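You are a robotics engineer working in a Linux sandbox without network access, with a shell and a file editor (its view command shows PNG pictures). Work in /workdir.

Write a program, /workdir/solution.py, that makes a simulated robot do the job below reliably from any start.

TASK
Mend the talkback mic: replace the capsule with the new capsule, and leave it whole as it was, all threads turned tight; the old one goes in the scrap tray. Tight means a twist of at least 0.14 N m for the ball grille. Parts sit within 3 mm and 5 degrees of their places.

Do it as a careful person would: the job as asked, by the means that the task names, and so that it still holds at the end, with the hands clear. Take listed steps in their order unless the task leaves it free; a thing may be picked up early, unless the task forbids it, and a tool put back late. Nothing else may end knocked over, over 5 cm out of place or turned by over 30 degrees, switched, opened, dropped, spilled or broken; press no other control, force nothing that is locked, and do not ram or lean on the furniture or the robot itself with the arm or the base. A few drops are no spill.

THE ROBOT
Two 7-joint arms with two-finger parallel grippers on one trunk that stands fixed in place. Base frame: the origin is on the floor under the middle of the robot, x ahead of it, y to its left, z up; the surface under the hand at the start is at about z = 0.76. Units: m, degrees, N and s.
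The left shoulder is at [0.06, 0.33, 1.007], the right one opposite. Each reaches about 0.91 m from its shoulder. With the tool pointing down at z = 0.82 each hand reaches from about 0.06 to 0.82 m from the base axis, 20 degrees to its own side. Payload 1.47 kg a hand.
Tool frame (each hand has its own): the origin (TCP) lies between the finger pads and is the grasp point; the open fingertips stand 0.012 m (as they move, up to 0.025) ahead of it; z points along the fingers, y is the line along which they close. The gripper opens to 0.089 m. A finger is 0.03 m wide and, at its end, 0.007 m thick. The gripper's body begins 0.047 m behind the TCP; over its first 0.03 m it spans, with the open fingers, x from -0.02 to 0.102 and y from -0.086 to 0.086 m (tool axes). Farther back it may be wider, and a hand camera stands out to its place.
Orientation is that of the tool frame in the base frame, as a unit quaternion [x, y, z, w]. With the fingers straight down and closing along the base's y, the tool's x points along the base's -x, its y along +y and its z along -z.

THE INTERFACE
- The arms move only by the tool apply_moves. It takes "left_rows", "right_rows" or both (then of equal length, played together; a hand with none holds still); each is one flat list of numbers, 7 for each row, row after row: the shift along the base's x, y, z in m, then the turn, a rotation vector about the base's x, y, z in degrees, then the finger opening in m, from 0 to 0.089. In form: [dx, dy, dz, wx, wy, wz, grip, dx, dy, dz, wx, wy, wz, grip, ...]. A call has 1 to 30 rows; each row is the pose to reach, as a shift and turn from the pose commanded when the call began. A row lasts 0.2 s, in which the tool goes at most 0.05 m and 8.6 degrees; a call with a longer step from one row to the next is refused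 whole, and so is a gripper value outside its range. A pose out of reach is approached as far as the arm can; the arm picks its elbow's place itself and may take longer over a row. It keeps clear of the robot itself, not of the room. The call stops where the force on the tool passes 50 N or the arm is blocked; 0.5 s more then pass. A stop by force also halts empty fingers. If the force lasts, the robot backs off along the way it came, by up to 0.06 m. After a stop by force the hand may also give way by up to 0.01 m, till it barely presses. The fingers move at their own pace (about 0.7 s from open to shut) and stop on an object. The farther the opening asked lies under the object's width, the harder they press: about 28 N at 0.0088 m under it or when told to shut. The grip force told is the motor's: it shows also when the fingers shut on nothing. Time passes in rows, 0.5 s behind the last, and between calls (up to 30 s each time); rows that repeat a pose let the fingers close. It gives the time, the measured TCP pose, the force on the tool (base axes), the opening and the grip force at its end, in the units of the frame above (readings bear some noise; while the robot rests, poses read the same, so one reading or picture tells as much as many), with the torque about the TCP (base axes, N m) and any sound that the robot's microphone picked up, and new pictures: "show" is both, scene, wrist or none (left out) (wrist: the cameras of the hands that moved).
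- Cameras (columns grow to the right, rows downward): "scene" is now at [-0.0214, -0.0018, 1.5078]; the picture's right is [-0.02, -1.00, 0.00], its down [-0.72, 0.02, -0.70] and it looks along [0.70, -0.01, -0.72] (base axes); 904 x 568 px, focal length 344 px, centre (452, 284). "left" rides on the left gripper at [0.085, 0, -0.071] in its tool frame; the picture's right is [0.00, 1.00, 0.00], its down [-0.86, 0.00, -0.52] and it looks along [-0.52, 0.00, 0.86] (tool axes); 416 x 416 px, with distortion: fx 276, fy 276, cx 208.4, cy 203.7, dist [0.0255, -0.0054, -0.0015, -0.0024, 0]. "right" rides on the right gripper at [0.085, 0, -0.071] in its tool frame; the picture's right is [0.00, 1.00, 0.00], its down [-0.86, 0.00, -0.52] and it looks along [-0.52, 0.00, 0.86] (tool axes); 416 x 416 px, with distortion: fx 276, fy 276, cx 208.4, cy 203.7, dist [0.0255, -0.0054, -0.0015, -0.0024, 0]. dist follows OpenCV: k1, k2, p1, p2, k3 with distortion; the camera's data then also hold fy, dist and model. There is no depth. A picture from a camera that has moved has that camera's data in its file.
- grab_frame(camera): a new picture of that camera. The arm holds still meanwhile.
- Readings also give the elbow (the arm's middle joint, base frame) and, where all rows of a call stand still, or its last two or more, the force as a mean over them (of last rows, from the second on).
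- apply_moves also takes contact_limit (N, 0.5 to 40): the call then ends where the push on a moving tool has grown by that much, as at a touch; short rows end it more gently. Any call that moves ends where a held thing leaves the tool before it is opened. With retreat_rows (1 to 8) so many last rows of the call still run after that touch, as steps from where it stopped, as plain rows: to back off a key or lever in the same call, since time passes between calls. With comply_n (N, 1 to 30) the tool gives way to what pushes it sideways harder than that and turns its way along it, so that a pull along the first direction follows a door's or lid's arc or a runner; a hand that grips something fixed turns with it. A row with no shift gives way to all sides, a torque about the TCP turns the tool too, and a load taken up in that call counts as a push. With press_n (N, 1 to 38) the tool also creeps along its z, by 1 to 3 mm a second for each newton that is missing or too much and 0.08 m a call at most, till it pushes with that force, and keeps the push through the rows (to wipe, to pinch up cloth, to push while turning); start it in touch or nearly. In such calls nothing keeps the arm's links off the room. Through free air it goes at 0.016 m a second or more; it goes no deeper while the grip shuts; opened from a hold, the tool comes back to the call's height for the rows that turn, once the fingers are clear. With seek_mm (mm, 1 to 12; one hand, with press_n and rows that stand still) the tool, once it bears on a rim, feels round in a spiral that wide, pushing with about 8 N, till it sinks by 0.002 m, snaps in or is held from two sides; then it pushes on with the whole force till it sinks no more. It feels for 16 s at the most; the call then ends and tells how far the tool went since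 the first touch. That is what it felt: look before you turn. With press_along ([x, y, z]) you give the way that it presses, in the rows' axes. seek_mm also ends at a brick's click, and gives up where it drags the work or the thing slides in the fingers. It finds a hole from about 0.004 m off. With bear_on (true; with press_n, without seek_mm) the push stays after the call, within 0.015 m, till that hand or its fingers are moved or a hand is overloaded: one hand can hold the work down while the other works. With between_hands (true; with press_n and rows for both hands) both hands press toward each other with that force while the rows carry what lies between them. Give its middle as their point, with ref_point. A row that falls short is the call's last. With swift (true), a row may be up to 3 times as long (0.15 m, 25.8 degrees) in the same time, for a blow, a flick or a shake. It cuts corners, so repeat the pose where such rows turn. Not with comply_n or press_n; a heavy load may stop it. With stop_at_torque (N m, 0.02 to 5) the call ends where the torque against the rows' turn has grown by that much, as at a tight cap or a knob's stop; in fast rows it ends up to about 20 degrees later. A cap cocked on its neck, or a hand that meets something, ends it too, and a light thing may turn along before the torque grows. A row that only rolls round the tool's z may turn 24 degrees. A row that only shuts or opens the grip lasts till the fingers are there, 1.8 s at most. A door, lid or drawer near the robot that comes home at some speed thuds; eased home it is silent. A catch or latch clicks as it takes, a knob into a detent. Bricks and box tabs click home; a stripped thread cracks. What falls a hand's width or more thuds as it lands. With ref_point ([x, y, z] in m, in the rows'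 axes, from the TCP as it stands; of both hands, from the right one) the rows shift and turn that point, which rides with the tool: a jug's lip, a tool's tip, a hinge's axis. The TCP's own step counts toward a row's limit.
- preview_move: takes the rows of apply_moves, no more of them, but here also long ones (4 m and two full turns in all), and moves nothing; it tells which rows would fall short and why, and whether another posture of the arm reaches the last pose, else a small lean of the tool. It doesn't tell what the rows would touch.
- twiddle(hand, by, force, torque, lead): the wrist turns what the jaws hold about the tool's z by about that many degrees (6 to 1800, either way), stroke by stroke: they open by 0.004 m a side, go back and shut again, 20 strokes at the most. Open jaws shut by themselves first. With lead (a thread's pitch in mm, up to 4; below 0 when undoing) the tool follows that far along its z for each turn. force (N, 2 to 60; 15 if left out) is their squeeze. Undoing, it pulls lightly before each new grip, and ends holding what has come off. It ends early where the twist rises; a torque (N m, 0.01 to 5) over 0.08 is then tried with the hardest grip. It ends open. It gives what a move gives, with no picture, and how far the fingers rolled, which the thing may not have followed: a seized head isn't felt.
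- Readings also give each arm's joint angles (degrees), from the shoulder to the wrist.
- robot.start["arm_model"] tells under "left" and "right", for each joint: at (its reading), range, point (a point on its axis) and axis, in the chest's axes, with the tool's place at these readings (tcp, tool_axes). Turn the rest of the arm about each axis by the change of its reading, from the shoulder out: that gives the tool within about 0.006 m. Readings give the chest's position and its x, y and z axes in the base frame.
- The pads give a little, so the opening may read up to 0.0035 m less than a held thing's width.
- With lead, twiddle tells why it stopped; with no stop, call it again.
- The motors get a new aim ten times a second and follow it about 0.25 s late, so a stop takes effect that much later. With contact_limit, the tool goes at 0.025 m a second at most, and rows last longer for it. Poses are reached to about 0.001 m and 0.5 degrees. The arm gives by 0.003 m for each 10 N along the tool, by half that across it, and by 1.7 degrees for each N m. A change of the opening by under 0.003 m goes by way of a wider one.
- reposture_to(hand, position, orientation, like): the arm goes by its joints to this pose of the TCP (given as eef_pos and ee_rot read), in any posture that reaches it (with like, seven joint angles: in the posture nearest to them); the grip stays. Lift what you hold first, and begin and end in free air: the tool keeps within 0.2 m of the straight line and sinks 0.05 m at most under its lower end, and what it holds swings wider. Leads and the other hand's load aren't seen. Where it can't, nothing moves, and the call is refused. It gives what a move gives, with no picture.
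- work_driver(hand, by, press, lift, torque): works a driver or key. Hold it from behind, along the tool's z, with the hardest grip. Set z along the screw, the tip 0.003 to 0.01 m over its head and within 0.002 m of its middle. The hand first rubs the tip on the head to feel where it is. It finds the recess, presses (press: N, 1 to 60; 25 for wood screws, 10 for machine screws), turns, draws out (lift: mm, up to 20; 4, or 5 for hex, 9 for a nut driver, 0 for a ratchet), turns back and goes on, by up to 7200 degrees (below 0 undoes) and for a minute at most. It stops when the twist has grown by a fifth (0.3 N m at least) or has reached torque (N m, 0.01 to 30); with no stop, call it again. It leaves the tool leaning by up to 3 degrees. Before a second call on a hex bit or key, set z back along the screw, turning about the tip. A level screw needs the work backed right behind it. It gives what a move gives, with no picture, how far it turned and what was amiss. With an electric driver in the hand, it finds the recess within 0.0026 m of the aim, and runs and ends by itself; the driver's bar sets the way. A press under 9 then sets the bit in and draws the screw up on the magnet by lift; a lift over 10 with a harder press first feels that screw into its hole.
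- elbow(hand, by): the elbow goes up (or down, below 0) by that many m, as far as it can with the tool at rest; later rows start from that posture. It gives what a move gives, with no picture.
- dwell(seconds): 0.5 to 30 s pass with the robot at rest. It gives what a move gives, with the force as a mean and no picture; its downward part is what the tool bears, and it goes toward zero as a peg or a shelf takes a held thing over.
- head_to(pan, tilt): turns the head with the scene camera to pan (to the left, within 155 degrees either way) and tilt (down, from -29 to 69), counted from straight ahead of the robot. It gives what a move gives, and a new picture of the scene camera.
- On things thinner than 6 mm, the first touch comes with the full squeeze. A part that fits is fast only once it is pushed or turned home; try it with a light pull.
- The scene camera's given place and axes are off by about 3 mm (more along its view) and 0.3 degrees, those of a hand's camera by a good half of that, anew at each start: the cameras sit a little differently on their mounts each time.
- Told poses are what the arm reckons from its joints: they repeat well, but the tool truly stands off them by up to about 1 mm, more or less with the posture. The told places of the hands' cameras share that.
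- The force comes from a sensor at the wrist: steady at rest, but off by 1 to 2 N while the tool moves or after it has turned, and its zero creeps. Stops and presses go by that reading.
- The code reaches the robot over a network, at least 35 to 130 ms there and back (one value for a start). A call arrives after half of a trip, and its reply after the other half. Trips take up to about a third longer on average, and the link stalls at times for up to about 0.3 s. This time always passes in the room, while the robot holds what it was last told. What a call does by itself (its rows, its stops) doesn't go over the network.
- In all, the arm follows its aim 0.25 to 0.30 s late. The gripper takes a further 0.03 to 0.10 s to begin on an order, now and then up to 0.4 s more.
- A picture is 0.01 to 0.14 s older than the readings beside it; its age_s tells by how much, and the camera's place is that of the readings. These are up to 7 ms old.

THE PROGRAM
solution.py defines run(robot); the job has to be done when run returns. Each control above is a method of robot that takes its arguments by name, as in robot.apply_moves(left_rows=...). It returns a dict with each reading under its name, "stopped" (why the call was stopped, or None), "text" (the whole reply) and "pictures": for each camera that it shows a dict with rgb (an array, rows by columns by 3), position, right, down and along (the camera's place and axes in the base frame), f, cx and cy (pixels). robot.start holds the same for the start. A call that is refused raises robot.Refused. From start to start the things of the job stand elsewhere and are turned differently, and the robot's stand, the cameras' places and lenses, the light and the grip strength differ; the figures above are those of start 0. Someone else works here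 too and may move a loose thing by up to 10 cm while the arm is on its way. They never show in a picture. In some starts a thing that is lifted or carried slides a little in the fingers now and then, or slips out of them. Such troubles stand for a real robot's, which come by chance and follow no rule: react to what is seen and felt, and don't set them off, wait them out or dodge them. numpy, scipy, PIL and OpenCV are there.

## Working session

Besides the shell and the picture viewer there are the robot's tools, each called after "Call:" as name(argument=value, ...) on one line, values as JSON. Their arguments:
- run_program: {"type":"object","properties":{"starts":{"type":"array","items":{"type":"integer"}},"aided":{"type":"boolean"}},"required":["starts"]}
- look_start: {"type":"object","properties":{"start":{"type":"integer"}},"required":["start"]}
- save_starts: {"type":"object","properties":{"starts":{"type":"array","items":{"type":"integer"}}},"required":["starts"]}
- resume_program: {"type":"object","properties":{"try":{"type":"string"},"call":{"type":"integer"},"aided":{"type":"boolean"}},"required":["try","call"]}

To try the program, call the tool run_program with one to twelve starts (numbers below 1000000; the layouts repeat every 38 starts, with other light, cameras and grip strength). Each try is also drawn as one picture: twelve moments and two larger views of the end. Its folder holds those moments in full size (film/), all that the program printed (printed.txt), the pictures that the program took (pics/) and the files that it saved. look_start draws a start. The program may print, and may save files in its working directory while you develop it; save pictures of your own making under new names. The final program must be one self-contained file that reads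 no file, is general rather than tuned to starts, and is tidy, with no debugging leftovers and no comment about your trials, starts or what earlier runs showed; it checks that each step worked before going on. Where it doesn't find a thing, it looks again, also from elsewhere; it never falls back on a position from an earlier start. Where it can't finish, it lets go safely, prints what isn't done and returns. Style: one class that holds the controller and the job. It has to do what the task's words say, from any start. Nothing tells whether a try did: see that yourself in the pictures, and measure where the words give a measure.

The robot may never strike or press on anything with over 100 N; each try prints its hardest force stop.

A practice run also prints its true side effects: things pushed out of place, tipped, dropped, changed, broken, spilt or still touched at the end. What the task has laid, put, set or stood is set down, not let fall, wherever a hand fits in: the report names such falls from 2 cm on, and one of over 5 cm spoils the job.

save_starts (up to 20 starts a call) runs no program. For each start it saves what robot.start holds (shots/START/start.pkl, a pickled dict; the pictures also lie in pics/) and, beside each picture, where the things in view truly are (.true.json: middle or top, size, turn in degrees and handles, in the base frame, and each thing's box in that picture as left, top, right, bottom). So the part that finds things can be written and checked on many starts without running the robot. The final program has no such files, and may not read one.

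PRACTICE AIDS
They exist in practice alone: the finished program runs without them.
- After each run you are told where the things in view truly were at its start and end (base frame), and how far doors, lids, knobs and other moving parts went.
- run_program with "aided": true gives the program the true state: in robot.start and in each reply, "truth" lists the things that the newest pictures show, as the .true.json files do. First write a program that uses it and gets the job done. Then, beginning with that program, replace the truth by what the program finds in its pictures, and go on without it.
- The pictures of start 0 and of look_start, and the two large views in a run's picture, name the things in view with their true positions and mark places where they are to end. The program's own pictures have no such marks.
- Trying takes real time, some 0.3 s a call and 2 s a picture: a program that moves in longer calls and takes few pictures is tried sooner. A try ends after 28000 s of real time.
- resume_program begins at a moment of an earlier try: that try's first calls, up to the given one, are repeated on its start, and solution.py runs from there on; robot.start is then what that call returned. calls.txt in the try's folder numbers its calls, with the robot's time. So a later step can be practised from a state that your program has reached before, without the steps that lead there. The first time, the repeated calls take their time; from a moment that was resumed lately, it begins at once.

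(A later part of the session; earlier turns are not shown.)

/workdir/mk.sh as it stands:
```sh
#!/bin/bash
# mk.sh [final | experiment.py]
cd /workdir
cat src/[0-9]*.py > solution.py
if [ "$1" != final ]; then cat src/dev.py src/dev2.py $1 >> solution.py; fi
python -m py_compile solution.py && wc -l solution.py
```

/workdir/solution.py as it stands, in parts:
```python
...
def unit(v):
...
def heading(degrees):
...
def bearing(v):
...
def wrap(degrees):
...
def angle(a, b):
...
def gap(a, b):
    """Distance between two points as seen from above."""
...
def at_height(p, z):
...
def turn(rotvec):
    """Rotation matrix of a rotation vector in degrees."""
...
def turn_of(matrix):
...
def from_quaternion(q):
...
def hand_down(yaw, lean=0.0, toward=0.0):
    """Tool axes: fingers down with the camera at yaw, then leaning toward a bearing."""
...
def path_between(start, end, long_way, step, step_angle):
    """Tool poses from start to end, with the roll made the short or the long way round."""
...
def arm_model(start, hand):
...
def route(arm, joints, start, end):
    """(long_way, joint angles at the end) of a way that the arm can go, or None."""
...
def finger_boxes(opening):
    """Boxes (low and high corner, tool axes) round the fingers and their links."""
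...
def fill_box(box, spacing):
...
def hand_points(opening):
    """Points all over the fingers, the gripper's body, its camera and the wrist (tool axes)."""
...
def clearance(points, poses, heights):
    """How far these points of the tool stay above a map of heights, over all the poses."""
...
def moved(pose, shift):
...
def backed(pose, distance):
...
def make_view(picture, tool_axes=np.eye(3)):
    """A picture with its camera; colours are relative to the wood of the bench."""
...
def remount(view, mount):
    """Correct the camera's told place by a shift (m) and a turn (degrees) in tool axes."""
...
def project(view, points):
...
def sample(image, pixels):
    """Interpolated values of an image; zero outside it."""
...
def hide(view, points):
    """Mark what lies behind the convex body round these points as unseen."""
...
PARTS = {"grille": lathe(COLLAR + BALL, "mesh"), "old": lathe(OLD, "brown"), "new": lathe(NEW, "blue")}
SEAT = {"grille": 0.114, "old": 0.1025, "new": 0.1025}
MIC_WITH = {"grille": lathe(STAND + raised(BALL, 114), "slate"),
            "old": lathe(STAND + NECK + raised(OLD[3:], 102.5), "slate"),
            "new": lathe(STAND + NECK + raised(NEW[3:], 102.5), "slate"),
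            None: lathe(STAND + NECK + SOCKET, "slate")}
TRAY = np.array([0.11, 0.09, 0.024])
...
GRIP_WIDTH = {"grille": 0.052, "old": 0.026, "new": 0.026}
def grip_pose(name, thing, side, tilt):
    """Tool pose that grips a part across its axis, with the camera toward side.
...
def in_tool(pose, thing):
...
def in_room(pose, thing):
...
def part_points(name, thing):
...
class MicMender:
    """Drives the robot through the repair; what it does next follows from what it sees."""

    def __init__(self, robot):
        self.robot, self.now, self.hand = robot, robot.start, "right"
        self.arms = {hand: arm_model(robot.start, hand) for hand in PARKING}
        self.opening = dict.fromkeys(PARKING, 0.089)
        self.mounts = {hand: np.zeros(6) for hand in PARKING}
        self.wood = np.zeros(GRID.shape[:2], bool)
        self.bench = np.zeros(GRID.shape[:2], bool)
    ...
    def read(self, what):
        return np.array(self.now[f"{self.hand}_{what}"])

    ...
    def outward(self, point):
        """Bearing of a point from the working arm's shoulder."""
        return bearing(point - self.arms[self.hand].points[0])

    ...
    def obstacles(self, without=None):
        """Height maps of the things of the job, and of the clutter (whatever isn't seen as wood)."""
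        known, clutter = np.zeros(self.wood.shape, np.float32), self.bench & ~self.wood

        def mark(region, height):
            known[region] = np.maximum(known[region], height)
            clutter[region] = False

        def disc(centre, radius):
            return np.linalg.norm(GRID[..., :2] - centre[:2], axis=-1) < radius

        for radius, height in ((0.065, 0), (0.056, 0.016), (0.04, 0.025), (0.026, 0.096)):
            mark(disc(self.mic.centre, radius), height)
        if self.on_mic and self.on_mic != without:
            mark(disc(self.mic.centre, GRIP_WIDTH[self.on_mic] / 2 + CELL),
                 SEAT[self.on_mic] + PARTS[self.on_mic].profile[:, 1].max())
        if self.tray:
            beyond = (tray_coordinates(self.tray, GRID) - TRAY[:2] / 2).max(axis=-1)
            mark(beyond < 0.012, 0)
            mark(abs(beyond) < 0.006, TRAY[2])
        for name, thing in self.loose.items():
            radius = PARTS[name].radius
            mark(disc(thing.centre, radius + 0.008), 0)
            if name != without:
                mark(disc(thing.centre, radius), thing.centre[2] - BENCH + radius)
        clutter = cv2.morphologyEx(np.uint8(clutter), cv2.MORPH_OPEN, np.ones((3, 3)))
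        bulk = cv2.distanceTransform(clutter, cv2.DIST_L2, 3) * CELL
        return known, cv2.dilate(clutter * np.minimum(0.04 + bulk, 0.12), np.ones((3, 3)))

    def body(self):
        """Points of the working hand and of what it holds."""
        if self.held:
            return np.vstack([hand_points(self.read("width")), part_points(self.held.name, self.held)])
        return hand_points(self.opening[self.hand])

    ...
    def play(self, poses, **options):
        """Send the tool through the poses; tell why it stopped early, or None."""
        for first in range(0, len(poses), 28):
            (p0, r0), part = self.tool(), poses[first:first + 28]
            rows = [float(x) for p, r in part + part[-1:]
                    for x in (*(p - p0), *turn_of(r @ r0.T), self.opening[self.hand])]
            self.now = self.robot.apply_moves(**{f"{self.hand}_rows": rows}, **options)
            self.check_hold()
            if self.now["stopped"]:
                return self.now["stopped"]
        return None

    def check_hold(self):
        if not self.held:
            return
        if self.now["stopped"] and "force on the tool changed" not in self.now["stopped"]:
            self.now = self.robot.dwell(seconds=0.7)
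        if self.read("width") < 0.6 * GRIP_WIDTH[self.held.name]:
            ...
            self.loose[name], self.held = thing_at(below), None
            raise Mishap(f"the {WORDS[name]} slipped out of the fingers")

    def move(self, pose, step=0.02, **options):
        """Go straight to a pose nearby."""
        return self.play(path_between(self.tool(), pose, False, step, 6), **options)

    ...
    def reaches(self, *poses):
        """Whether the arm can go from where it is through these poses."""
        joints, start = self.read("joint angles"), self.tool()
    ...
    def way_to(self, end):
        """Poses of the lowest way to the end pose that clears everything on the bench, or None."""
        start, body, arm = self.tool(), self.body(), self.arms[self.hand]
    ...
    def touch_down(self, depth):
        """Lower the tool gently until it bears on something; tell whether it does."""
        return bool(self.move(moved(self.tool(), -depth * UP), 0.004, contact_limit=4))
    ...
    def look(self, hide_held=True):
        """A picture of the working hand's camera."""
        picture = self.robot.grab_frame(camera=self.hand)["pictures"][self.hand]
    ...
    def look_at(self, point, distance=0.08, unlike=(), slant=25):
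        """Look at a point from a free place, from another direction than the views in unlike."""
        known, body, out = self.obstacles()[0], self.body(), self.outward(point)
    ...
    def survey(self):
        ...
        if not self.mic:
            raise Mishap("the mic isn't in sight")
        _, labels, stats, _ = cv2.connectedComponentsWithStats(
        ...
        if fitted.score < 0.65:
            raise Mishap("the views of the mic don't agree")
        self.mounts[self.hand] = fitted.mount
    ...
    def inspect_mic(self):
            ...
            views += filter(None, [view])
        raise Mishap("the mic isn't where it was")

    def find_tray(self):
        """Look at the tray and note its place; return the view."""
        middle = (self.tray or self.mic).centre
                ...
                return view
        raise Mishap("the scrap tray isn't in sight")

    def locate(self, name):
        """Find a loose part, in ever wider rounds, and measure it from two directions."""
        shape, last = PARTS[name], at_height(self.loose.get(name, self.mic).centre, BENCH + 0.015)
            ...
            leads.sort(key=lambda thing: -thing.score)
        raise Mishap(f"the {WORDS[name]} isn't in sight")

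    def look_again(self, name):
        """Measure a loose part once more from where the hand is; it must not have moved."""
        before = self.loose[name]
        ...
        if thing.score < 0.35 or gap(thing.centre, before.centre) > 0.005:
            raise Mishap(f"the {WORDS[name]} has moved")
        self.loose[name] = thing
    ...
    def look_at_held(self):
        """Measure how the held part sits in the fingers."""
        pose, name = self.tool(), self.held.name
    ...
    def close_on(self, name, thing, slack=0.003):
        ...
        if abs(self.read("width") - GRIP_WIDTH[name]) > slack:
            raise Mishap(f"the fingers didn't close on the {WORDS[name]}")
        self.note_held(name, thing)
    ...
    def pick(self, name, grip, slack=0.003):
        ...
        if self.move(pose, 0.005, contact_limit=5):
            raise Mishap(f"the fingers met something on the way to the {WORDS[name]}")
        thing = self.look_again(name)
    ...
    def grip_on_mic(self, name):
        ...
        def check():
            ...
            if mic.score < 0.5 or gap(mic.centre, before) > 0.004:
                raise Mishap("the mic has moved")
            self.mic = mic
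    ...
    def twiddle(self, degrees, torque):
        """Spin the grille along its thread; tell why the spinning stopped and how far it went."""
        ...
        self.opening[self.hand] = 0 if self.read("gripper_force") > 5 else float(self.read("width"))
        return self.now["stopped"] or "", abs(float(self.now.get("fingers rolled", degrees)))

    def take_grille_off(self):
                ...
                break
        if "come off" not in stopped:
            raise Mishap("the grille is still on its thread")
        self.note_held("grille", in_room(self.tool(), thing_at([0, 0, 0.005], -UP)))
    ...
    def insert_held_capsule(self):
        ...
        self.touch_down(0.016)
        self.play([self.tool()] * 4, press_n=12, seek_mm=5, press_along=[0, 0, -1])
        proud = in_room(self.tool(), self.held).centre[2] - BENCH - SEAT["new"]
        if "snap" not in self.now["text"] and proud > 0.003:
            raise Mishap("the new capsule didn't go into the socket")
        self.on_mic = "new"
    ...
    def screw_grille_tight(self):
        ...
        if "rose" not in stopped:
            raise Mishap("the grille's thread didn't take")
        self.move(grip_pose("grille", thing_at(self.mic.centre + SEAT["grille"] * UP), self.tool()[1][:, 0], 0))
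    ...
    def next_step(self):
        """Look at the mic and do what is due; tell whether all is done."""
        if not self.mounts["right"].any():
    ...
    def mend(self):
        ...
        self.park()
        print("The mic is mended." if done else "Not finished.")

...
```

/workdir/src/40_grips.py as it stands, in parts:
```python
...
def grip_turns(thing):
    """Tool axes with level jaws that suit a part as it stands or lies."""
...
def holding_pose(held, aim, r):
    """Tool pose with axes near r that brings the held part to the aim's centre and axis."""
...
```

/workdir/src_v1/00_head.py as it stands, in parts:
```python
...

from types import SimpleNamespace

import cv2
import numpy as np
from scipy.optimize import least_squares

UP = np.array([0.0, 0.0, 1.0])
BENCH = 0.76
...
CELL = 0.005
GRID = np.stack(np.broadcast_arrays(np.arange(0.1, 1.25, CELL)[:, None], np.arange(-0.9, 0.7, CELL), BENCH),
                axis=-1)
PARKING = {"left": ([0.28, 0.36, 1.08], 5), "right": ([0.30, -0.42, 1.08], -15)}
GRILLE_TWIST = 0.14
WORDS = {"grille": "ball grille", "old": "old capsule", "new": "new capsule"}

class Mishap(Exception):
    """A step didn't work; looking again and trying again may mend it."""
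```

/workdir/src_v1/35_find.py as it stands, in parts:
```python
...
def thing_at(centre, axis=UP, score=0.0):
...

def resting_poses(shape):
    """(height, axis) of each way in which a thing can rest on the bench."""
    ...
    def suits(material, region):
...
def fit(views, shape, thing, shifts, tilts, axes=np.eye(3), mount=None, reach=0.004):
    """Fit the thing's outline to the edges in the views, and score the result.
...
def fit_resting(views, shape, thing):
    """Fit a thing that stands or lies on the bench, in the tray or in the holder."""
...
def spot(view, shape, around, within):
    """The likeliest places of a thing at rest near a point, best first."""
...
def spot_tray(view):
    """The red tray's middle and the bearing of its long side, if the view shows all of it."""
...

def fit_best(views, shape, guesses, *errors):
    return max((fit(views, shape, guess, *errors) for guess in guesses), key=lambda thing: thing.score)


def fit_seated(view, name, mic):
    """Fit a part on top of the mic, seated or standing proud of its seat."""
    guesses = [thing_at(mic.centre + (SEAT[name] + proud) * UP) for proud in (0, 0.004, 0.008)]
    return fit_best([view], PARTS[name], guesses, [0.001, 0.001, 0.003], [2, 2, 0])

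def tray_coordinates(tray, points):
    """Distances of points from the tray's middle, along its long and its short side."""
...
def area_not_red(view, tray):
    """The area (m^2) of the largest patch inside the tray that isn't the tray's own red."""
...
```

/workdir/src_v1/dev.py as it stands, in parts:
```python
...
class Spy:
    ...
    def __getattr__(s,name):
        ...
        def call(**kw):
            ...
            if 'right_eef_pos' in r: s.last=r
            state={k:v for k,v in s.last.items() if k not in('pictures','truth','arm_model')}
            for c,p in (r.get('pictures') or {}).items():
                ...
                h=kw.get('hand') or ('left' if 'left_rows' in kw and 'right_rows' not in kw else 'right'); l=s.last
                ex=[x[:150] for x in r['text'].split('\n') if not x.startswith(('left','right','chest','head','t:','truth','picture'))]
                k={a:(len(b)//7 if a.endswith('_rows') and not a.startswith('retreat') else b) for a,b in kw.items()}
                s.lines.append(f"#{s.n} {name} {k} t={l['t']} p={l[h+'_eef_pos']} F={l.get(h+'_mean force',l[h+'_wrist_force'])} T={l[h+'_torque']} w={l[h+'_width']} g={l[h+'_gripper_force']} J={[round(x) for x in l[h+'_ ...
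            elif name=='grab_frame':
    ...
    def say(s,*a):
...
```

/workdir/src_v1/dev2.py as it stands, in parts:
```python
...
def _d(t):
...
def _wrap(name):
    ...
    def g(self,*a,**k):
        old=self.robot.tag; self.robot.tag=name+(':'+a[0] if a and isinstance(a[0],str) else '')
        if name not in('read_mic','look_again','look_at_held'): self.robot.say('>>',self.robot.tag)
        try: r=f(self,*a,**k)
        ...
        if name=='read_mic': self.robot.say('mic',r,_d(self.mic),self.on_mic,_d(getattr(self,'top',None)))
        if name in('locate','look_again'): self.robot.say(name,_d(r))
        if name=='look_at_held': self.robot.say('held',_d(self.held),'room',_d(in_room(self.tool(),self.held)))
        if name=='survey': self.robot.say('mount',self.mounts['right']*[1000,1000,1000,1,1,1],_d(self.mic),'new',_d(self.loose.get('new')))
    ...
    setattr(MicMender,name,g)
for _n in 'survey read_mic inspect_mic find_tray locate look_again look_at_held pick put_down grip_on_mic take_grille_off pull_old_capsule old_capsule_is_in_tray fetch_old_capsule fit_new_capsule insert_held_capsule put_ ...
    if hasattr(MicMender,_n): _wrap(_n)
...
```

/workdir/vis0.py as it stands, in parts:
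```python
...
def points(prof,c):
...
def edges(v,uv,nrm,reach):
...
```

```bash
cd /workdir && cat > src/50_class.py <<'EOF'

# ---------------------------------------------------------------- the controller and the job

class MicMender:
    """Drives the robot through the repair; what it does next follows from what it sees."""

    def __init__(self, robot):
        self.robot, self.now, self.hand = robot, robot.start, "right"
        self.arms = {hand: arm_model(robot.start, hand) for hand in PARKING}
        self.opening = dict.fromkeys(PARKING, 0.089)
        self.holds = dict.fromkeys(PARKING)
        self.mounts = {hand: np.zeros(6) for hand in PARKING}
        self.wood = np.zeros(GRID.shape[:2], bool)
        self.bench = np.zeros(GRID.shape[:2], bool)
        self.mic = self.tray = self.top = None
        self.on_mic = "grille"
        self.loose = {}
        self.screwed = 0
        self.surveyed = self.snapped = self.swapped = self.scrapped = self.tight = False

    # -- readings

    @property
    def held(self):
        """The part in the working hand, in tool axes, or None."""
        return self.holds[self.hand]

    def read(self, what):
        return np.array(self.now[f"{self.hand}_{what}"])

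    def tool(self):
        return self.read("eef_pos"), from_quaternion(self.read("ee_rot"))

    def outward(self, point):
        """Bearing of a point from the working arm's shoulder."""
        return bearing(point - self.arms[self.hand].points[0])

    def seat(self, name, lift=0.0):
        """A part's place on the mic."""
        return thing_at(self.mic.centre + (SEAT[name] + lift) * UP)

    def take_reply(self, reply):
        """Keep the readings, and listen for a capsule that snaps in or pops out."""
        self.now = reply
        heard = reply["text"].partition("heard:")[2]
        if "snap" in heard or "pop" in heard:
            self.snapped = heard.rfind("snap") > heard.rfind("pop")

    # -- obstacles

    def obstacles(self, without=None):
        """Height maps of the things of the job, and of the clutter (whatever isn't seen as wood)."""
        known, clutter = np.zeros(self.wood.shape, np.float32), self.bench & ~self.wood

        def mark(region, height):
            known[region] = np.maximum(known[region], height)
            clutter[region] = False

        for radius, height in ((0.065, 0), (0.056, 0.016), (0.04, 0.025), (0.026, 0.096)):
            mark(disc(self.mic.centre, radius), height)
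        if self.on_mic and self.on_mic != without:
            mark(disc(self.mic.centre, GRIP_WIDTH[self.on_mic] / 2 + CELL),
                 SEAT[self.on_mic] + PARTS[self.on_mic].profile[:, 1].max())
        if self.tray:
            beyond = (tray_coordinates(self.tray, GRID) - TRAY[:2] / 2).max(axis=-1)
            mark(beyond < 0.012, 0)
            mark(abs(beyond) < 0.006, TRAY[2])
        for name, thing in self.loose.items():
            radius = PARTS[name].radius
            mark(disc(thing.centre, radius + 0.008), 0)
            if name != without:
                mark(disc(thing.centre, radius), thing.centre[2] - BENCH + radius)
        clutter = cv2.morphologyEx(np.uint8(clutter), cv2.MORPH_OPEN, np.ones((3, 3)))
        bulk = cv2.distanceTransform(clutter, cv2.DIST_L2, 3) * CELL
        return known, cv2.dilate(clutter * np.minimum(0.04 + bulk, 0.12), np.ones((3, 3)))

    def body(self):
        """Points of the working hand and of what it holds."""
        if self.held:
            return np.vstack([hand_points(self.read("width")), part_points(self.held.name, self.held)])
        return hand_points(self.opening[self.hand])

    def free_spot(self):
        """A place on bare wood near the mic, handy for both arms and far from all things and edges."""
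        free = self.bench & (np.maximum(*self.obstacles()) == 0)
        room = cv2.distanceTransform(np.uint8(free), cv2.DIST_L2, 5) * CELL
        cost = np.linalg.norm(GRID - self.mic.centre, axis=-1) - 4 * np.minimum(room, 0.11)
        for arm in self.arms.values():
            reach = np.linalg.norm((GRID - arm.points[0])[..., :2], axis=-1)
            cost += 5 * np.maximum(abs(reach - 0.54) - 0.1, 0)
        return GRID[np.unravel_index(cost.argmin(), cost.shape)]

    # -- moving

    def play(self, poses, **options):
        """Send the tool through the poses; tell why it stopped early, or None."""
        for first in range(0, len(poses), 28):
            (p0, r0), part = self.tool(), poses[first:first + 28]
            rows = [float(x) for p, r in part + part[-1:]
                    for x in (*(p - p0), *turn_of(r @ r0.T), self.opening[self.hand])]
            self.take_reply(self.robot.apply_moves(**{f"{self.hand}_rows": rows}, **options))
            stopped = self.now["stopped"]
            if self.held:
                self.check_hold()
            if stopped:
                return stopped
        return None

    def check_hold(self):
        name = self.held.name
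        if self.now["stopped"]:
            self.take_reply(self.robot.dwell(seconds=0.6))
        if self.read("width") < 0.6 * GRIP_WIDTH[name]:
            self.loose[name] = thing_at(at_height(self.tool()[0], BENCH + 0.02))
            self.holds[self.hand] = None
            raise Mishap(f"the {WORDS[name]} slipped out of the fingers")

    def move(self, pose, step=0.02, **options):
        """Go straight to a pose nearby."""
        return self.play(path_between(self.tool(), pose, False, step, 6), **options)

    def settle(self, pose):
        if np.linalg.norm(self.tool()[0] - pose[0]) > 0.0004:
            self.move(pose)

    def set_fingers(self, opening):
        self.opening[self.hand] = min(float(opening), 0.089)
        self.play([self.tool()] * 3)

    def reaches(self, *poses):
        """Whether the arm can go from where it is through these poses."""
        joints, start = self.read("joint angles"), self.tool()
        for pose in poses:
            way = route(self.arms[self.hand], joints, start, pose)
            if way is None:
                return False
            joints, start = way[1], pose
        return True

    def way_to(self, end):
        """Poses of the lowest way to the end pose that clears everything on the bench, or None."""
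        start, body, arm = self.tool(), self.body(), self.arms[self.hand]
        heights = np.maximum(*self.obstacles()) if self.mic else np.full(self.wood.shape, 0.2)
        least = [min(0.015, clearance(body, [pose], heights) - 0.003) for pose in (start, end)]

        def over(pose, level, inward):
            if level <= pose[0][2]:
                return pose
            return at_height(pose[0], level) - inward * heading(self.outward(pose[0])), pose[1]

        for level, inward in product(np.arange(0.80, 1.13, 0.04), (0, 0.07)):
            stops = [start, over(start, level, inward), over(end, level, inward), end]
            joints, poses = self.read("joint angles"), []
            for a, b, margin in zip(stops, stops[1:], (least[0], 0.015, least[1])):
                if a is b:
                    continue
                way = clearance(body, [a, b], heights) >= margin and route(arm, joints, a, b)
                leg = way and path_between(a, b, way[0], 0.03, 7)
                if not way or clearance(body, leg, heights) < margin:
                    break
                joints, poses = way[1], poses + leg
            else:
                return poses
        return None

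    def travel(self, pose, poses=None):
        poses = poses or self.way_to(pose)
        if poses is None:
            raise Mishap("there is no free way for the arm")
        if self.play(poses) or np.linalg.norm(self.tool()[0] - pose[0]) > 0.006:
            raise Mishap("the arm didn't get where it was sent")

    def park(self):
        """Take the hand out of the way, unwinding the arm if no plain way leads there."""
        (place, yaw), (p, r) = PARKING[self.hand], self.tool()
        pose = (np.array(place), hand_down(yaw))
        if np.linalg.norm(p - place) < 0.01:
            return
        if poses := self.way_to(pose):
            self.travel(pose, poses)
        else:
            self.move((at_height(p, place[2]) - 0.07 * heading(self.outward(p)), r))
            self.take_reply(self.robot.reposture_to(hand=self.hand, position=place, like=EASY_POSTURE,
                                                    orientation=[*heading(yaw / 2).tolist(), 0.0]))

    def change_hand(self, hand):
        if hand != self.hand:
            self.park()
            self.hand = hand

    def touch_down(self, depth):
        """Lower the tool gently until it bears on something; tell whether it does."""
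        return bool(self.move(moved(self.tool(), -depth * UP), 0.004, contact_limit=4))

    def reach_round(self, name, pose):
        """Bring the open fingers round a part, gently for the last stretch."""
        self.move(backed(pose, 0.038))
        if self.move(pose, 0.005, contact_limit=5):
            raise Mishap(f"the fingers met something on the way to the {WORDS[name]}")

    # -- looking

    def look(self, hide_held=True):
        """A picture of the working hand's camera."""
        picture = self.robot.grab_frame(camera=self.hand)["pictures"][self.hand]
        p, r = self.tool()
        view = remount(make_view(picture, r), self.mounts[self.hand])
        for box in finger_boxes(self.read("width")):
            hide(view, p + fill_box(box, 1) @ r.T)
        if self.held and hide_held:
            hide(view, part_points(self.held.name, in_room((p, r), self.held)))
        if not self.held:
            self.note_wood(view)
        return view

    def note_wood(self, view):
        self.wood |= sample(view.materials["wood"] * view.clear, project(view, GRID)) > 0.6

    def look_at(self, point, distance=0.08, unlike=(), slant=25):
        """Look at a point from a free place, from another direction than the views in unlike."""
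        known, body, out = self.obstacles()[0], self.body(), self.outward(point)
        now = wrap(bearing(self.tool()[1][:, 0]) - out)
        options = []
        for spin, lean, farther in product(range(-150, 151, 30), (0, 15, 30, 45), (0, 0.04, 0.08, 0.14)):
            r = hand_down(out + spin, lean, out)
            p = point - r @ [0.015, 0, distance + farther]
            eye = p + r @ HAND_CAMERA
            if all(angle(eye - point, view.eye - point) > 28 for view in unlike):
                cost = (lean / 40 + farther / 0.06 + abs(spin) / 300 + abs(spin - now) / 300
                        + max(0, slant - angle(eye - point, UP)) / 10)
                options.append((cost, (p, r), eye))
        for _, pose, eye in sorted(options, key=itemgetter(0)):
            sight = point + np.arange(0.04, 0.2, 0.005)[:, None] * unit(eye - point)
            if (clearance(sight, [(0, np.eye(3))], known) > 0 and clearance(body, [pose], known) > 0.018
                    and self.reaches(pose) and (poses := self.way_to(pose))):
                self.travel(pose, poses)
                return self.look()
        return None

    def survey(self):
        """Find the bench, the mic and the tray with the head, then calibrate the hand's camera."""
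        for self.hand in ("left", "right"):
            self.park()
        for pan in (0, -20, 20):
            view = make_view(self.robot.head_to(pan=pan, tilt=48)["pictures"]["scene"])
            self.note_wood(view)
            mics = [mic for mic in spot(view, MIC_WITH["grille"], [0.62, 0], 0.5) if mic.score > 0.3]
            self.mic, self.tray = mics[0] if mics else self.mic, self.tray or spot_tray(view)
            if self.mic and self.tray:
                break
        if not self.mic:
            raise Mishap("the mic isn't in sight")
        self.bench = bench_round(self.wood, self.mic.centre)
        self.calibrate()
        self.surveyed = True

    def calibrate(self):
        """Work out how the hand's camera sits on its mount, from several views of the mic."""
        views = [self.inspect_mic()]
        for _ in range(3):
            views += filter(None, [self.look_at(self.seat("grille").centre, unlike=views)])
        mic = self.mic
        for reach in (0.008, 0.004):
            mic = fit(views, MIC_WITH["grille"], mic, [0.01, 0.01, 0.0003], [0, 0, 0],
                      mount=np.zeros(6), reach=reach)
        if mic.score < 0.65:
            raise Mishap("the views of the mic don't agree")
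        self.mic, self.mounts[self.hand] = mic, mic.mount
        found = [thing for view in views
                 for thing in spot(remount(view, mic.mount), PARTS["new"], mic.centre, 0.3)]
        if found:
            self.loose["new"] = best_of(found)

    def read_mic(self, view):
        """Update the mic's place and what is on top of it; tell whether the view shows that well."""
        guesses = [self.mic]
        for _ in range(2):
            mic = best_of(fit_resting([view], *case) for case in product(MIC_WITH.values(), guesses))
            if mic.score > 0.6:
                break
            guesses = [mic] + spot(view, MIC_WITH[self.on_mic], self.mic.centre, 0.2)[:2]
        if mic.score < 0.35:
            return False
        shift, self.mic = gap(mic.centre, self.mic.centre), mic
        if mic.score < 0.6 or shift > 0.02:
            return False
        tops = {name: fit_seated(view, name, mic) for name in PARTS}
        name = max(tops, key=lambda name: tops[name].score)
        self.on_mic, self.top = (name, tops[name]) if tops[name].score > 0.4 else (None, None)
        self.loose.pop(self.on_mic, None)
        return True

    def inspect_mic(self):
        """Look at the mic until a view shows it well; return that view."""
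        views = []
        for distance in (0.095, 0.095, 0.2, 0.095, 0.2, 0.095):
            top = self.mic.centre + (0.11 if self.on_mic == "grille" else 0.09) * UP
            view = self.look_at(top, distance, unlike=views[-1:])
            if view and self.read_mic(view):
                return view
            views += filter(None, [view])
        raise Mishap("the mic isn't where it was")

    def check_mic(self):
        """Measure the mic once more from where the hand is; it must not have moved."""
        mic = fit_resting([self.look()], MIC_WITH[self.on_mic], self.mic)
        if mic.score < 0.5 or gap(mic.centre, self.mic.centre) > 0.004:
            raise Mishap("the mic has moved")
        self.mic = mic

    def find_tray(self):
        """Look at the tray and note its place; return the view."""
        middle = (self.tray or self.mic).centre
        for place in [middle] * 2 + [middle + 0.14 * heading(a) for a in range(90, 450, 60)]:
            view = self.look_at(place, 0.17, slant=0)
            if view and (tray := spot_tray(view)):
                self.tray = tray
                return view
        raise Mishap("the scrap tray isn't in sight")

    def locate(self, name):
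        """Find a loose part, in ever wider rounds, and measure it from two directions."""
        shape, last = PARTS[name], at_height(self.loose.get(name, self.mic).centre, BENCH + 0.015)
        places = [last] + [last + radius * heading(a) for radius, step in ((0.16, 72), (0.34, 36))
                           for a in range(180, 540, step)]
        leads, tried = [self.loose[name]] if name in self.loose else [], []
        for _ in range(32):
            leads = [lead for lead in leads if sum(gap(lead.centre, p) < 0.02 for p in tried) < 2]
            if leads:
                point = leads.pop(0).centre
                tried.append(point)
                views = list(filter(None, [self.look_at(point)]))
                near = [thing for view in views for thing in spot(view, shape, point, 0.04)[:3]]
                if near and near[0].score > 0.3:
                    views += filter(None, [self.look_at(near[0].centre, unlike=views)])
                    near += spot(views[-1], shape, near[0].centre, 0.03)[:3]
                    best = best_of(fit_resting(views, shape, thing) for thing in near)
                    if best.score > 0.47:
                        self.loose[name] = best
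                        return best
            elif places:
                point = places.pop(0)
                views = list(filter(None, [self.look_at(point, 0.2, slant=0)]))
            else:
                break
            leads += [thing for view in views[-1:] for thing in spot(view, shape, point, 0.25)[:3]
                      if thing.score > 0.33]
            leads.sort(key=lambda thing: -thing.score)
        raise Mishap(f"the {WORDS[name]} isn't in sight")

    def look_again(self, name):
        """Measure a loose part once more from where the hand is; it must not have moved."""
        before = self.loose[name]
        thing = fit([self.look()], PARTS[name], before, [0.002, 0.002, 0.0003], [0.5, 0.5, 5])
        if thing.score < 0.35 or gap(thing.centre, before.centre) > 0.005:
            raise Mishap(f"the {WORDS[name]} has moved")
        self.loose[name] = thing
        return thing

    def look_at_held(self):
        """Measure how the held part sits in the fingers."""
        pose, name, view = self.tool(), self.held.name, self.look(hide_held=False)
        before = in_room(pose, self.held)
        slides = [np.zeros(3)] + [k * way for k in (0.004, 0.008, 0.012) for way in (pose[1][:, 2], -UP)]
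        thing = best_of(fit([view], PARTS[name], thing_at(before.centre + slide, before.axis),
                            [0.0015, 0.0005, 0.003], [0.5, 4, 0.5], pose[1]) for slide in slides)
        if thing.edges > 0.6:
            self.note_held(name, thing)

    def old_capsule_is_in_tray(self):
        views = [self.find_tray()]
        for _ in range(3):
            if area_not_red(views[-1], self.tray) > 40e-6:
                return True
            views += filter(None, [self.look_at(self.tray.centre + 0.015 * UP, 0.11, unlike=views)])
        return False

    # -- picking up and putting down

    def note_held(self, name, thing):
        self.holds[self.hand] = in_tool(self.tool(), thing)
        self.held.name = name
        self.loose.pop(name, None)

    def close_on(self, name):
        self.set_fingers(0)
        if not -0.004 < self.read("width") - GRIP_WIDTH[name] < 0.007:
            raise Mishap(f"the fingers didn't close on the {WORDS[name]}")

    def take_hold(self, name, thing):
        """Shut the fingers on a part, which centres it between them."""
        self.close_on(name)
        self.note_held(name, thing)
        self.held.centre[1] = 0
        self.held.axis[1] = round(self.held.axis[1])
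        self.held.axis = unit(self.held.axis)

    def let_go(self):
        """Open the fingers a little and draw them back."""
        self.holds[self.hand] = None
        self.set_fingers(max(self.read("width"), 0.026) + 0.016)
        self.move(backed(self.tool(), 0.055))

    def choose_grip(self, name, suits=None):
        """Tool axes of the handiest free grip on a loose part that suits what follows, or None."""
        known, clutter = self.obstacles(without=name)
        thing, body = self.loose[name], hand_points(GRIP_WIDTH[name] + 0.022)
        options = []
        for r in grip_turns(thing):
            pose = grip_pose(name, thing, r)
            approach = [backed(pose, distance) for distance in (0, 0.02, 0.04)]
            if clearance(body, approach, known) > 0.001:
                cost = (angle(r[:, 2], -UP) / 25 + 2 * abs(thing.axis @ r[:, 1])
                        + abs(wrap(bearing(r[:, 0]) - self.outward(thing.centre))) / 150
                        + max(0, -clearance(body, approach, clutter)) / 0.005)
                options.append((cost, pose))
        for _, pose in sorted(options, key=itemgetter(0)):
            way = [backed(pose, 0.05), pose, moved(pose, 0.03 * UP)]
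            if self.reaches(*way) and (not suits or suits(in_tool(pose, thing), *way)):
                return pose[1]
        return None

    def pick(self, name, r):
        """Take a loose part with the tool axes r, looking twice more on the way in."""
        self.opening[self.hand] = GRIP_WIDTH[name] + 0.022
        self.travel(backed(grip_pose(name, self.loose[name], r), 0.05))
        self.reach_round(name, grip_pose(name, self.look_again(name), r))
        thing = self.look_again(name)
        self.settle(grip_pose(name, thing, r))
        self.take_hold(name, thing)
        self.move(moved(self.tool(), 0.03 * UP), 0.01)

    def fetch(self, name):
        """Take a loose part in any grip, with the left hand if the right one can't."""
        r = self.choose_grip(name)
        if r is None:
            self.change_hand("left")
            self.locate(name)
            r = self.choose_grip(name)
        if r is None:
            raise Mishap(f"neither hand can grip the {WORDS[name]}")
        self.pick(name, r)

    def put_down(self, place):
        """Set the held part down at a place: upright if the arm can, a capsule otherwise on its side."""
        name, heights, out = self.held.name, np.maximum(*self.obstacles()), self.outward(place)
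        body, opened = self.body(), hand_points(self.read("width") + 0.016)
        options = []
        for spin, lean in product((0, -45, 45, -90, 90), range(-28, 65, 4)):
            r = hand_down(out + spin, lean, out + spin)
            tilt = angle(r @ self.held.axis, UP)
            unsteady = min(tilt, 180 - tilt if name == "grille" else 20 + abs(tilt - 90))
            options.append((unsteady + abs(lean) / 4 + abs(spin) / 20, r))
        for _, r in sorted(options, key=itemgetter(0)):
            pose = (at_height(place - r @ self.held.centre, place[2] - (body @ r.T)[:, 2].min()), r)
            above = moved(pose, 0.035 * UP)
            if clearance(opened, [pose], heights) > -0.001 and self.reaches(above, pose):
                break
        else:
            raise Mishap(f"there is no way to set the {WORDS[name]} down")
        self.travel(above)
        if not self.touch_down(0.045) or self.tool()[0][2] - pose[0][2] > 0.02:
            self.wood &= ~disc(place, 0.04)
            raise Mishap(f"the place for the {WORDS[name]} isn't free")
        self.loose[name] = in_room(self.tool(), self.held)
        self.let_go()

    def put_aside(self):
        self.put_down(self.free_spot())
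        self.change_hand("right")

    def turn_grille_over(self):
        """Pass the upturned grille from the right hand to the left, which stands it on its collar."""
        aim = thing_at(self.free_spot() + 0.13 * UP, heading(90))
        self.travel(holding_pose(self.held, aim, hand_down(0, 90, 90)))
        self.look_at_held()
        thing = in_room(self.tool(), self.held)
        self.hand = "left"
        toward = bearing(-thing.axis)
        pose = grip_pose("grille", thing, hand_down(toward, 90, toward))
        self.opening[self.hand] = GRIP_WIDTH["grille"] + 0.026
        self.travel(backed(pose, 0.09))
        self.reach_round("grille", pose)
        self.take_hold("grille", thing)
        self.hand = "right"
        self.let_go()
        self.change_hand("left")
        self.put_aside()

    # -- work on top of the mic

    def square_over_mic(self, yaw):
        return grip_pose(self.on_mic, self.seat(self.on_mic), hand_down(yaw))

    def reach_round_top(self):
        """Bring the open fingers round the part on top of the mic, square and centred."""
        yaw = self.outward(self.mic.centre)
        self.opening[self.hand] = GRIP_WIDTH[self.on_mic] + 0.024
        self.travel(backed(self.square_over_mic(yaw), 0.065 if self.on_mic == "grille" else 0.04))
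        self.check_mic()
        self.reach_round(self.on_mic, self.square_over_mic(yaw))
        self.check_mic()
        self.settle(self.square_over_mic(yaw))

    def open_round_grille(self):
        self.set_fingers(GRIP_WIDTH["grille"] + 0.02)
        self.move(self.square_over_mic(bearing(self.tool()[1][:, 0])))

    def turn_pressed(self, step):
        """Turn the grille clockwise in steps, pressing the mic on the bench; yield each step's twist."""
        idle_twist, idle_push = self.read("torque")[2], self.read("wrist_force")[2]
        lowest = self.tool()[0][2] - 0.005
        self.close_on("grille")
        self.move(moved(self.tool(), -0.003 * UP))
        for _ in range(16):
            p, r = self.tool()
            missing = 6 - (self.read("wrist_force")[2] - idle_push) if p[2] > lowest else 0
            self.play([(p - 0.0002 * max(missing, 0) * UP, turn(-step * UP) @ r)] * 2)
            yield np.sign(step) * (self.read("torque")[2] - idle_twist)

    def spin_grille(self, way):
        """Spin the grille on (way 1) or off (-1); tell why the spinning stopped, if it did."""
        for _ in range(3):
            self.take_reply(self.robot.twiddle(hand=self.hand, by=720 * way, force=20, torque=0.08,
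                                               lead=THREAD_PITCH * way))
            self.opening[self.hand] = 0 if self.read("gripper_force") > 5 else float(self.read("width"))
            self.screwed += self.now["fingers rolled"]
            if self.now["stopped"]:
                break
        return self.now["stopped"] or ""

    def pose_over_seat(self, held, name, lift, *before):
        """A tool pose from which the arm can lower a part upright onto its seat, or None."""
        out, known = self.outward(self.mic.centre), self.obstacles(without=self.on_mic)[0]
        for spin in sorted(range(-180, 180, 30), key=abs):
            pose = holding_pose(held, self.seat(name), hand_down(out + spin))
            over = moved(pose, lift * UP)
            if (clearance(hand_points(GRIP_WIDTH[name] + 0.016), [pose], known) > -0.001
                    and self.reaches(*before, over, pose)):
                return over
        return None

    def carry_to_mic(self, lift):
        """Bring the held part over its seat."""
        self.inspect_mic()
        self.look_at_held()
        over = self.pose_over_seat(self.held, self.held.name, lift)
        if over is None:
            raise Mishap(f"the {WORDS[self.held.name]} can't be put on the mic in this grip")
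        self.travel(over)

    def line_up(self, lift):
        """Measure the mic and the held part again, and hold the part upright right over its seat."""
        self.check_mic()
        self.look_at_held()
        pose = holding_pose(self.held, self.seat(self.held.name, lift), self.tool()[1])
        self.move(moved(pose, max(0, self.tool()[0][2] - pose[0][2]) * UP))
        self.move(pose, 0.01)
        self.settle(pose)

    def proud(self):
        """How far the held part stands above its seat."""
        return in_room(self.tool(), self.held).centre[2] - BENCH - SEAT[self.held.name]

    def push_home(self):
        """Press the held capsule into the socket, feeling for the hole if it bears on the rim."""
        options = {"press_n": 12, "press_along": [0, 0, -1]}
        if not self.snapped and self.proud() > 0.003:
            self.play([self.tool()] * 4, seek_mm=5, **options)
        if not self.snapped:
            self.play([self.tool()] * 8, **options)
            self.snapped |= self.proud() < 0.002

    # -- the steps of the job

    def take_grille_off(self):
        self.reach_round_top()
        twists = []
        for twist in self.turn_pressed(-7):
            twists.append(twist)
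            if len(twists) > 5 and max(twists[-3:]) < 0.08:
                break
        else:
            raise Mishap("the grille doesn't come loose")
        self.open_round_grille()
        if "come off" not in self.spin_grille(-1):
            raise Mishap("the grille is still on its thread")
        self.note_held("grille", in_room(self.tool(), thing_at([0, 0, 0.005], -UP)))
        self.on_mic = "new" if self.swapped else "old"
        self.move(moved(self.tool(), 0.045 * UP), 0.008)
        self.look_at_held()
        self.put_aside()

    def pull_old_capsule(self):
        self.find_tray()
        self.reach_round_top()
        self.take_hold("old", self.seat("old"))
        self.on_mic, self.snapped = None, False
        self.move(moved(self.tool(), 0.03 * UP), 0.003)
        self.scrap_held_capsule()

    def scrap_held_capsule(self):
        self.put_down(self.tray.centre + 0.004 * UP)
        self.change_hand("right")
        self.scrapped = self.old_capsule_is_in_tray()

    def fetch_old_capsule(self):
        self.scrapped = self.old_capsule_is_in_tray()
        if not self.scrapped:
            self.locate("old")
            self.fetch("old")
            self.scrap_held_capsule()

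    def fit_new_capsule(self):
        self.locate("new")
        r = self.choose_grip("new", lambda held, *way: self.pose_over_seat(held, "new", 0.03, *way))
        if r is None:
            self.fetch("new")
            self.put_aside()
            return
        self.pick("new", r)
        self.carry_to_mic(0.025)
        for _ in range(3):
            self.line_up(0.014)
            self.touch_down(0.016)
            self.push_home()
            if self.snapped:
                break
            self.move(moved(self.tool(), (0.025 - self.proud()) * UP), 0.005)
        else:
            raise Mishap("the new capsule didn't go into the socket")
        self.on_mic = "new"
        self.let_go()

    def reseat_new_capsule(self):
        self.reach_round_top()
        self.take_hold("new", self.top)
        self.push_home()
        self.let_go()

    def put_grille_on(self):
        upright = self.locate("grille").axis[2] > 0
        r = self.choose_grip("grille")
        if r is None:
            self.fetch("grille")
            self.put_aside()
            return
        self.pick("grille", r)
        if not upright:
            self.turn_grille_over()
            return
        self.carry_to_mic(0.05)
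        self.line_up(0.034)
        self.touch_down(0.036)
        if self.proud() > 0.012:
            raise Mishap("the grille didn't go over the capsule")
        self.on_mic, self.screwed = "grille", 0
        self.let_go()

    def screw_grille_tight(self):
        self.reach_round_top()
        if "rose" not in self.spin_grille(1):
            raise Mishap("the grille's thread didn't take")
        self.open_round_grille()
        self.tight = any(twist > 1.6 * GRILLE_TWIST for twist in self.turn_pressed(5))
        self.let_go()

    def next_step(self):
        """Look at the mic and do what is due; tell whether all is done."""
        if not self.surveyed:
            self.survey()
        self.inspect_mic()
        self.swapped = self.on_mic == "new" or (self.swapped and self.on_mic == "grille")
        if self.on_mic == "grille" and not (self.swapped and self.snapped):
            self.take_grille_off()
        elif self.on_mic == "old":
            self.pull_old_capsule()
        elif not self.scrapped:
            self.fetch_old_capsule()
        elif self.on_mic is None:
            self.fit_new_capsule()
        elif not self.snapped:
            self.reseat_new_capsule()
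        elif self.on_mic == "new":
            self.put_grille_on()
        elif not self.tight:
            self.screw_grille_tight()
        else:
            self.scrapped = self.old_capsule_is_in_tray()
            return self.scrapped
        return False

    def clear_hands(self):
        """Get both hands clear of the work, setting down what they still hold."""
        for hand in sorted(PARKING, key=lambda hand: bool(self.holds[hand])):
            self.hand = hand
            if self.held:
                self.move(moved(self.tool(), 0.04 * UP), 0.01)
                self.put_down(self.free_spot())
            elif self.tool()[0][2] < BENCH + 0.2:
                self.let_go()
            self.park()
        self.hand = "right"

    def mend(self):
        """Do step after step; after a mishap, clear the hands and go on from what is seen."""
        done, mishaps = False, []
        for _ in range(40):
            try:
                if mishaps and not clear:
                    self.clear_hands()
                clear, done = True, self.next_step()
            except (Mishap, self.robot.Refused) as mishap:
                print(f"Setback: {mishap}.")
                mishaps.append(str(mishap))
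                clear = False
            if done or any(mishaps.count(mishap) > 4 for mishap in mishaps):
                break
        for _ in range(3):
            with suppress(Mishap, self.robot.Refused):
                self.clear_hands()
        self.report()

    def report(self):
        undone = [words for words, done in (
            ("the new capsule isn't fast in the mic", self.swapped and self.snapped),
            ("the ball grille isn't screwed tight over it", self.tight),
            ("the old capsule isn't in the scrap tray", self.scrapped)) if not done]
        print("Not done: " + "; ".join(undone) + "." if undone else "The mic is mended.")


def run(robot):
    MicMender(robot).mend()
EOF
python - <<'EOF'
import re
def sub(f,a,b):
    s=open(f).read(); assert a in s,(f,a); open(f,'w').write(s.replace(a,b))
sub('src/00_head.py','from types import SimpleNamespace\n','from contextlib import suppress\nfrom itertools import product\nfrom operator import itemgetter\nfrom types import SimpleNamespace\n')
sub('src/00_head.py','from scipy.optimize import least_squares\n','')
sub('src/00_head.py','GRILLE_TWIST = 0.14\n','EASY_POSTURE = [0, -50, 0, 135, 0, 90, 0]\nHAND_CAMERA = np.array([0.085, 0, -0.071])\nGRILLE_TWIST = 0.14\nTHREAD_PITCH = 1.0\n')
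sub('src/35_find.py','''def fit_best(views, shape, guesses, *errors):
    return max((fit(views, shape, guess, *errors) for guess in guesses), key=lambda thing: thing.score)


''','')
sub('src/35_find.py','''    return fit_best([view], PARTS[name], guesses, [0.001, 0.001, 0.003], [2, 2, 0])''','''    return best_of(fit([view], PARTS[name], guess, [0.001, 0.001, 0.003], [2, 2, 0]) for guess in guesses)''')
sub('src/35_find.py','''def resting_poses(shape):''','''def best_of(things):
    return max(things, key=lambda thing: thing.score)


def disc(centre, radius):
    """The cells of the bench's grid round a point."""
    return np.linalg.norm(GRID[..., :2] - centre[:2], axis=-1) < radius


def bench_round(wood, point):
    """The cells of the bench: the hull of the stretch of wood round a point on it."""
    labels = cv2.connectedComponents(cv2.erode(np.uint8(wood), np.ones((3, 3))))[1]
    top = np.uint8(labels == 1 + np.bincount(labels[disc(point, 0.2)], minlength=2)[1:].argmax())
    return cv2.fillConvexPoly(top, cv2.convexHull(cv2.findNonZero(top)), 1) > 0


def resting_poses(shape):''')
sub('src/50_class.py','''        done, mishaps = False, []
        for _ in range(40):
            try:
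                if mishaps and not clear:
                    self.clear_hands()
                clear, done = True, self.next_step()''','''        clear, done, mishaps = True, False, []
        for _ in range(40):
            try:
                if not clear:
                    self.clear_hands()
                clear, done = True, self.next_step()''')
sub('src/dev2.py',"for _n in 'survey read_mic inspect_mic find_tray locate look_again look_at_held pick put_down grip_on_mic take_grille_off pull_old_capsule old_capsule_is_in_tray fetch_old_capsule fit_new_capsule insert_held_capsule put_grille_on screw_grille_tight recover next_step pick_anyhow turn_grille_over bring_nearer hand_over'","for _n in 'survey read_mic check_mic inspect_mic find_tray locate look_again look_at_held pick put_down reach_round_top take_grille_off pull_old_capsule old_capsule_is_in_tray fetch_old_capsule fit_new_capsule reseat_new_capsule line_up push_home put_grille_on screw_grille_tight clear_hands next_step fetch turn_grille_over'")
sub('src/dev2.py',"if name not in('read_mic','look_again','look_at_held')","if name not in('read_mic','look_again','look_at_held','check_mic')")
sub('src/dev2.py',"        if name in('locate','look_again')","        if name=='check_mic': self.robot.say('check_mic',_d(self.mic))\n        if name=='push_home': self.robot.say('pushed',self.snapped,self.proud())\n        if name in('locate','look_again')")
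sub('src/dev2.py',"self.robot.say('held',_d(self.held),'room',_d(in_room(self.tool(),self.held)))","self.robot.say('held',_d(self.held),'room',_d(in_room(self.tool(),self.held)))")
sub('src/dev.py',"ex=[x[:150] for x","ex=[x[:110] for x")
EOF
grep -n "least_squares\|fit_best\|upright_pose\|rough_grip" src/[0-9]*.py; ./mk.sh; python -m pyflakes solution.py 2>/dev/null | head
```

```text
1445 solution.py
```

Call:
run_program(starts=[8,15], aided=true)

```text
start 8: the program ran to its end; ended at 645 s after 359 calls; force stops 0; side effects: none; picture: runs/018_start8/film.png
truly, at the start (base frame, m): new capsule middle [0.571, -0.319, 0.775], turned 138.0 degrees; ball grille middle [0.635, -0.18, 0.874], turned -90.0 degrees; scrap tray top [0.625, 0.045, 0.764], turned -88.0 degrees; talkback microphone middle [0.635, -0.18, 0.808], turned -90.0 degrees
truly, at the end (base frame, m): new capsule middle [0.634, -0.18, 0.863], turned 153.0 degrees; ball grille middle [0.587, -0.124, 0.786], turned 150.0 degrees; capsule middle [0.624, 0.038, 0.779], turned -71.0 degrees; scrap tray top [0.625, 0.045, 0.764], turned -88.0 degrees
truly, parts that move: left spring contact slides from 0 (shut) to 5 (open) mm: -0 at the start, -0 to -0 on the way, -0 at the end; heat knob turns from 0 (shut) to 270 (open) degrees: 0 at the start, 0 to 0 on the way, 0 at the end; soldering station switch turns from -12 (shut) to 12 (open) degrees: -12 at the start, -12 to -12 on the way, -12 at the end; tool drawer slides from 0 (shut) to 320 (open) mm: 0 at the start, 0 to 0 on the way, 0 at the end; lead drawer slides from 0 (shut) to 320 (open) mm: 0 at the start, 0 to 0 on the way, 0 at the end; disc player lid turns from 0 (shut) to 95 (open) degrees: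 -0 at the start, -0 to -0 on the way, -0 at the end
Setback: the ball grille slipped out of the fingers.
Setback: the ball grille isn't in sight.
Setback: the ball grille isn't in sight.
Setback: the ball grille isn't in sight.
Setback: the ball grille isn't in sight.
Setback: the ball grille isn't in sight.
Not done: the ball grille isn't screwed tight over it.

start 15: the program ran to its end; ended at 464 s after 178 calls; force stops 0; side effects: none; picture: runs/018_start15/film.png
truly, at the start (base frame, m): new capsule middle [0.677, 0.065, 0.778], turned -73.0 degrees; ball grille middle [0.685, -0.03, 0.874], turned -90.0 degrees; scrap tray top [0.675, 0.195, 0.764], turned -88.0 degrees; scrap tray middle [0.675, 0.195, 0.772], turned -88.0 degrees
truly, at the end (base frame, m): new capsule middle [0.685, -0.031, 0.863], turned -107.0 degrees; ball grille middle [0.685, -0.031, 0.874], turned -67.0 degrees; capsule middle [0.654, 0.18, 0.777], turned -52.0 degrees; scrap tray top [0.675, 0.195, 0.764], turned -88.0 degrees
truly, parts that move: heat knob turns from 0 (shut) to 270 (open) degrees: 0 at the start, 0 to 0 on the way, 0 at the end; soldering station switch turns from -12 (shut) to 12 (open) degrees: -12 at the start, -12 to -12 on the way, -12 at the end; left spring contact slides from 0 (shut) to 5 (open) mm: -0 at the start, -0 to -0 on the way, -0 at the end; right spring contact slides from 0 (shut) to 5 (open) mm: -0 at the start, -0 to -0 on the way, -0 at the end; tool drawer slides from 0 (shut) to 320 (open) mm: 0 at the start, 0 to 0 on the way, 0 at the end; lead drawer slides from 0 (shut) to 320 (open) mm: 0 at the start, 0 to 0 on the way, 0 at the end
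Setback: the mic has moved.
Setback: the ball grille has moved.
The mic is mended.
```

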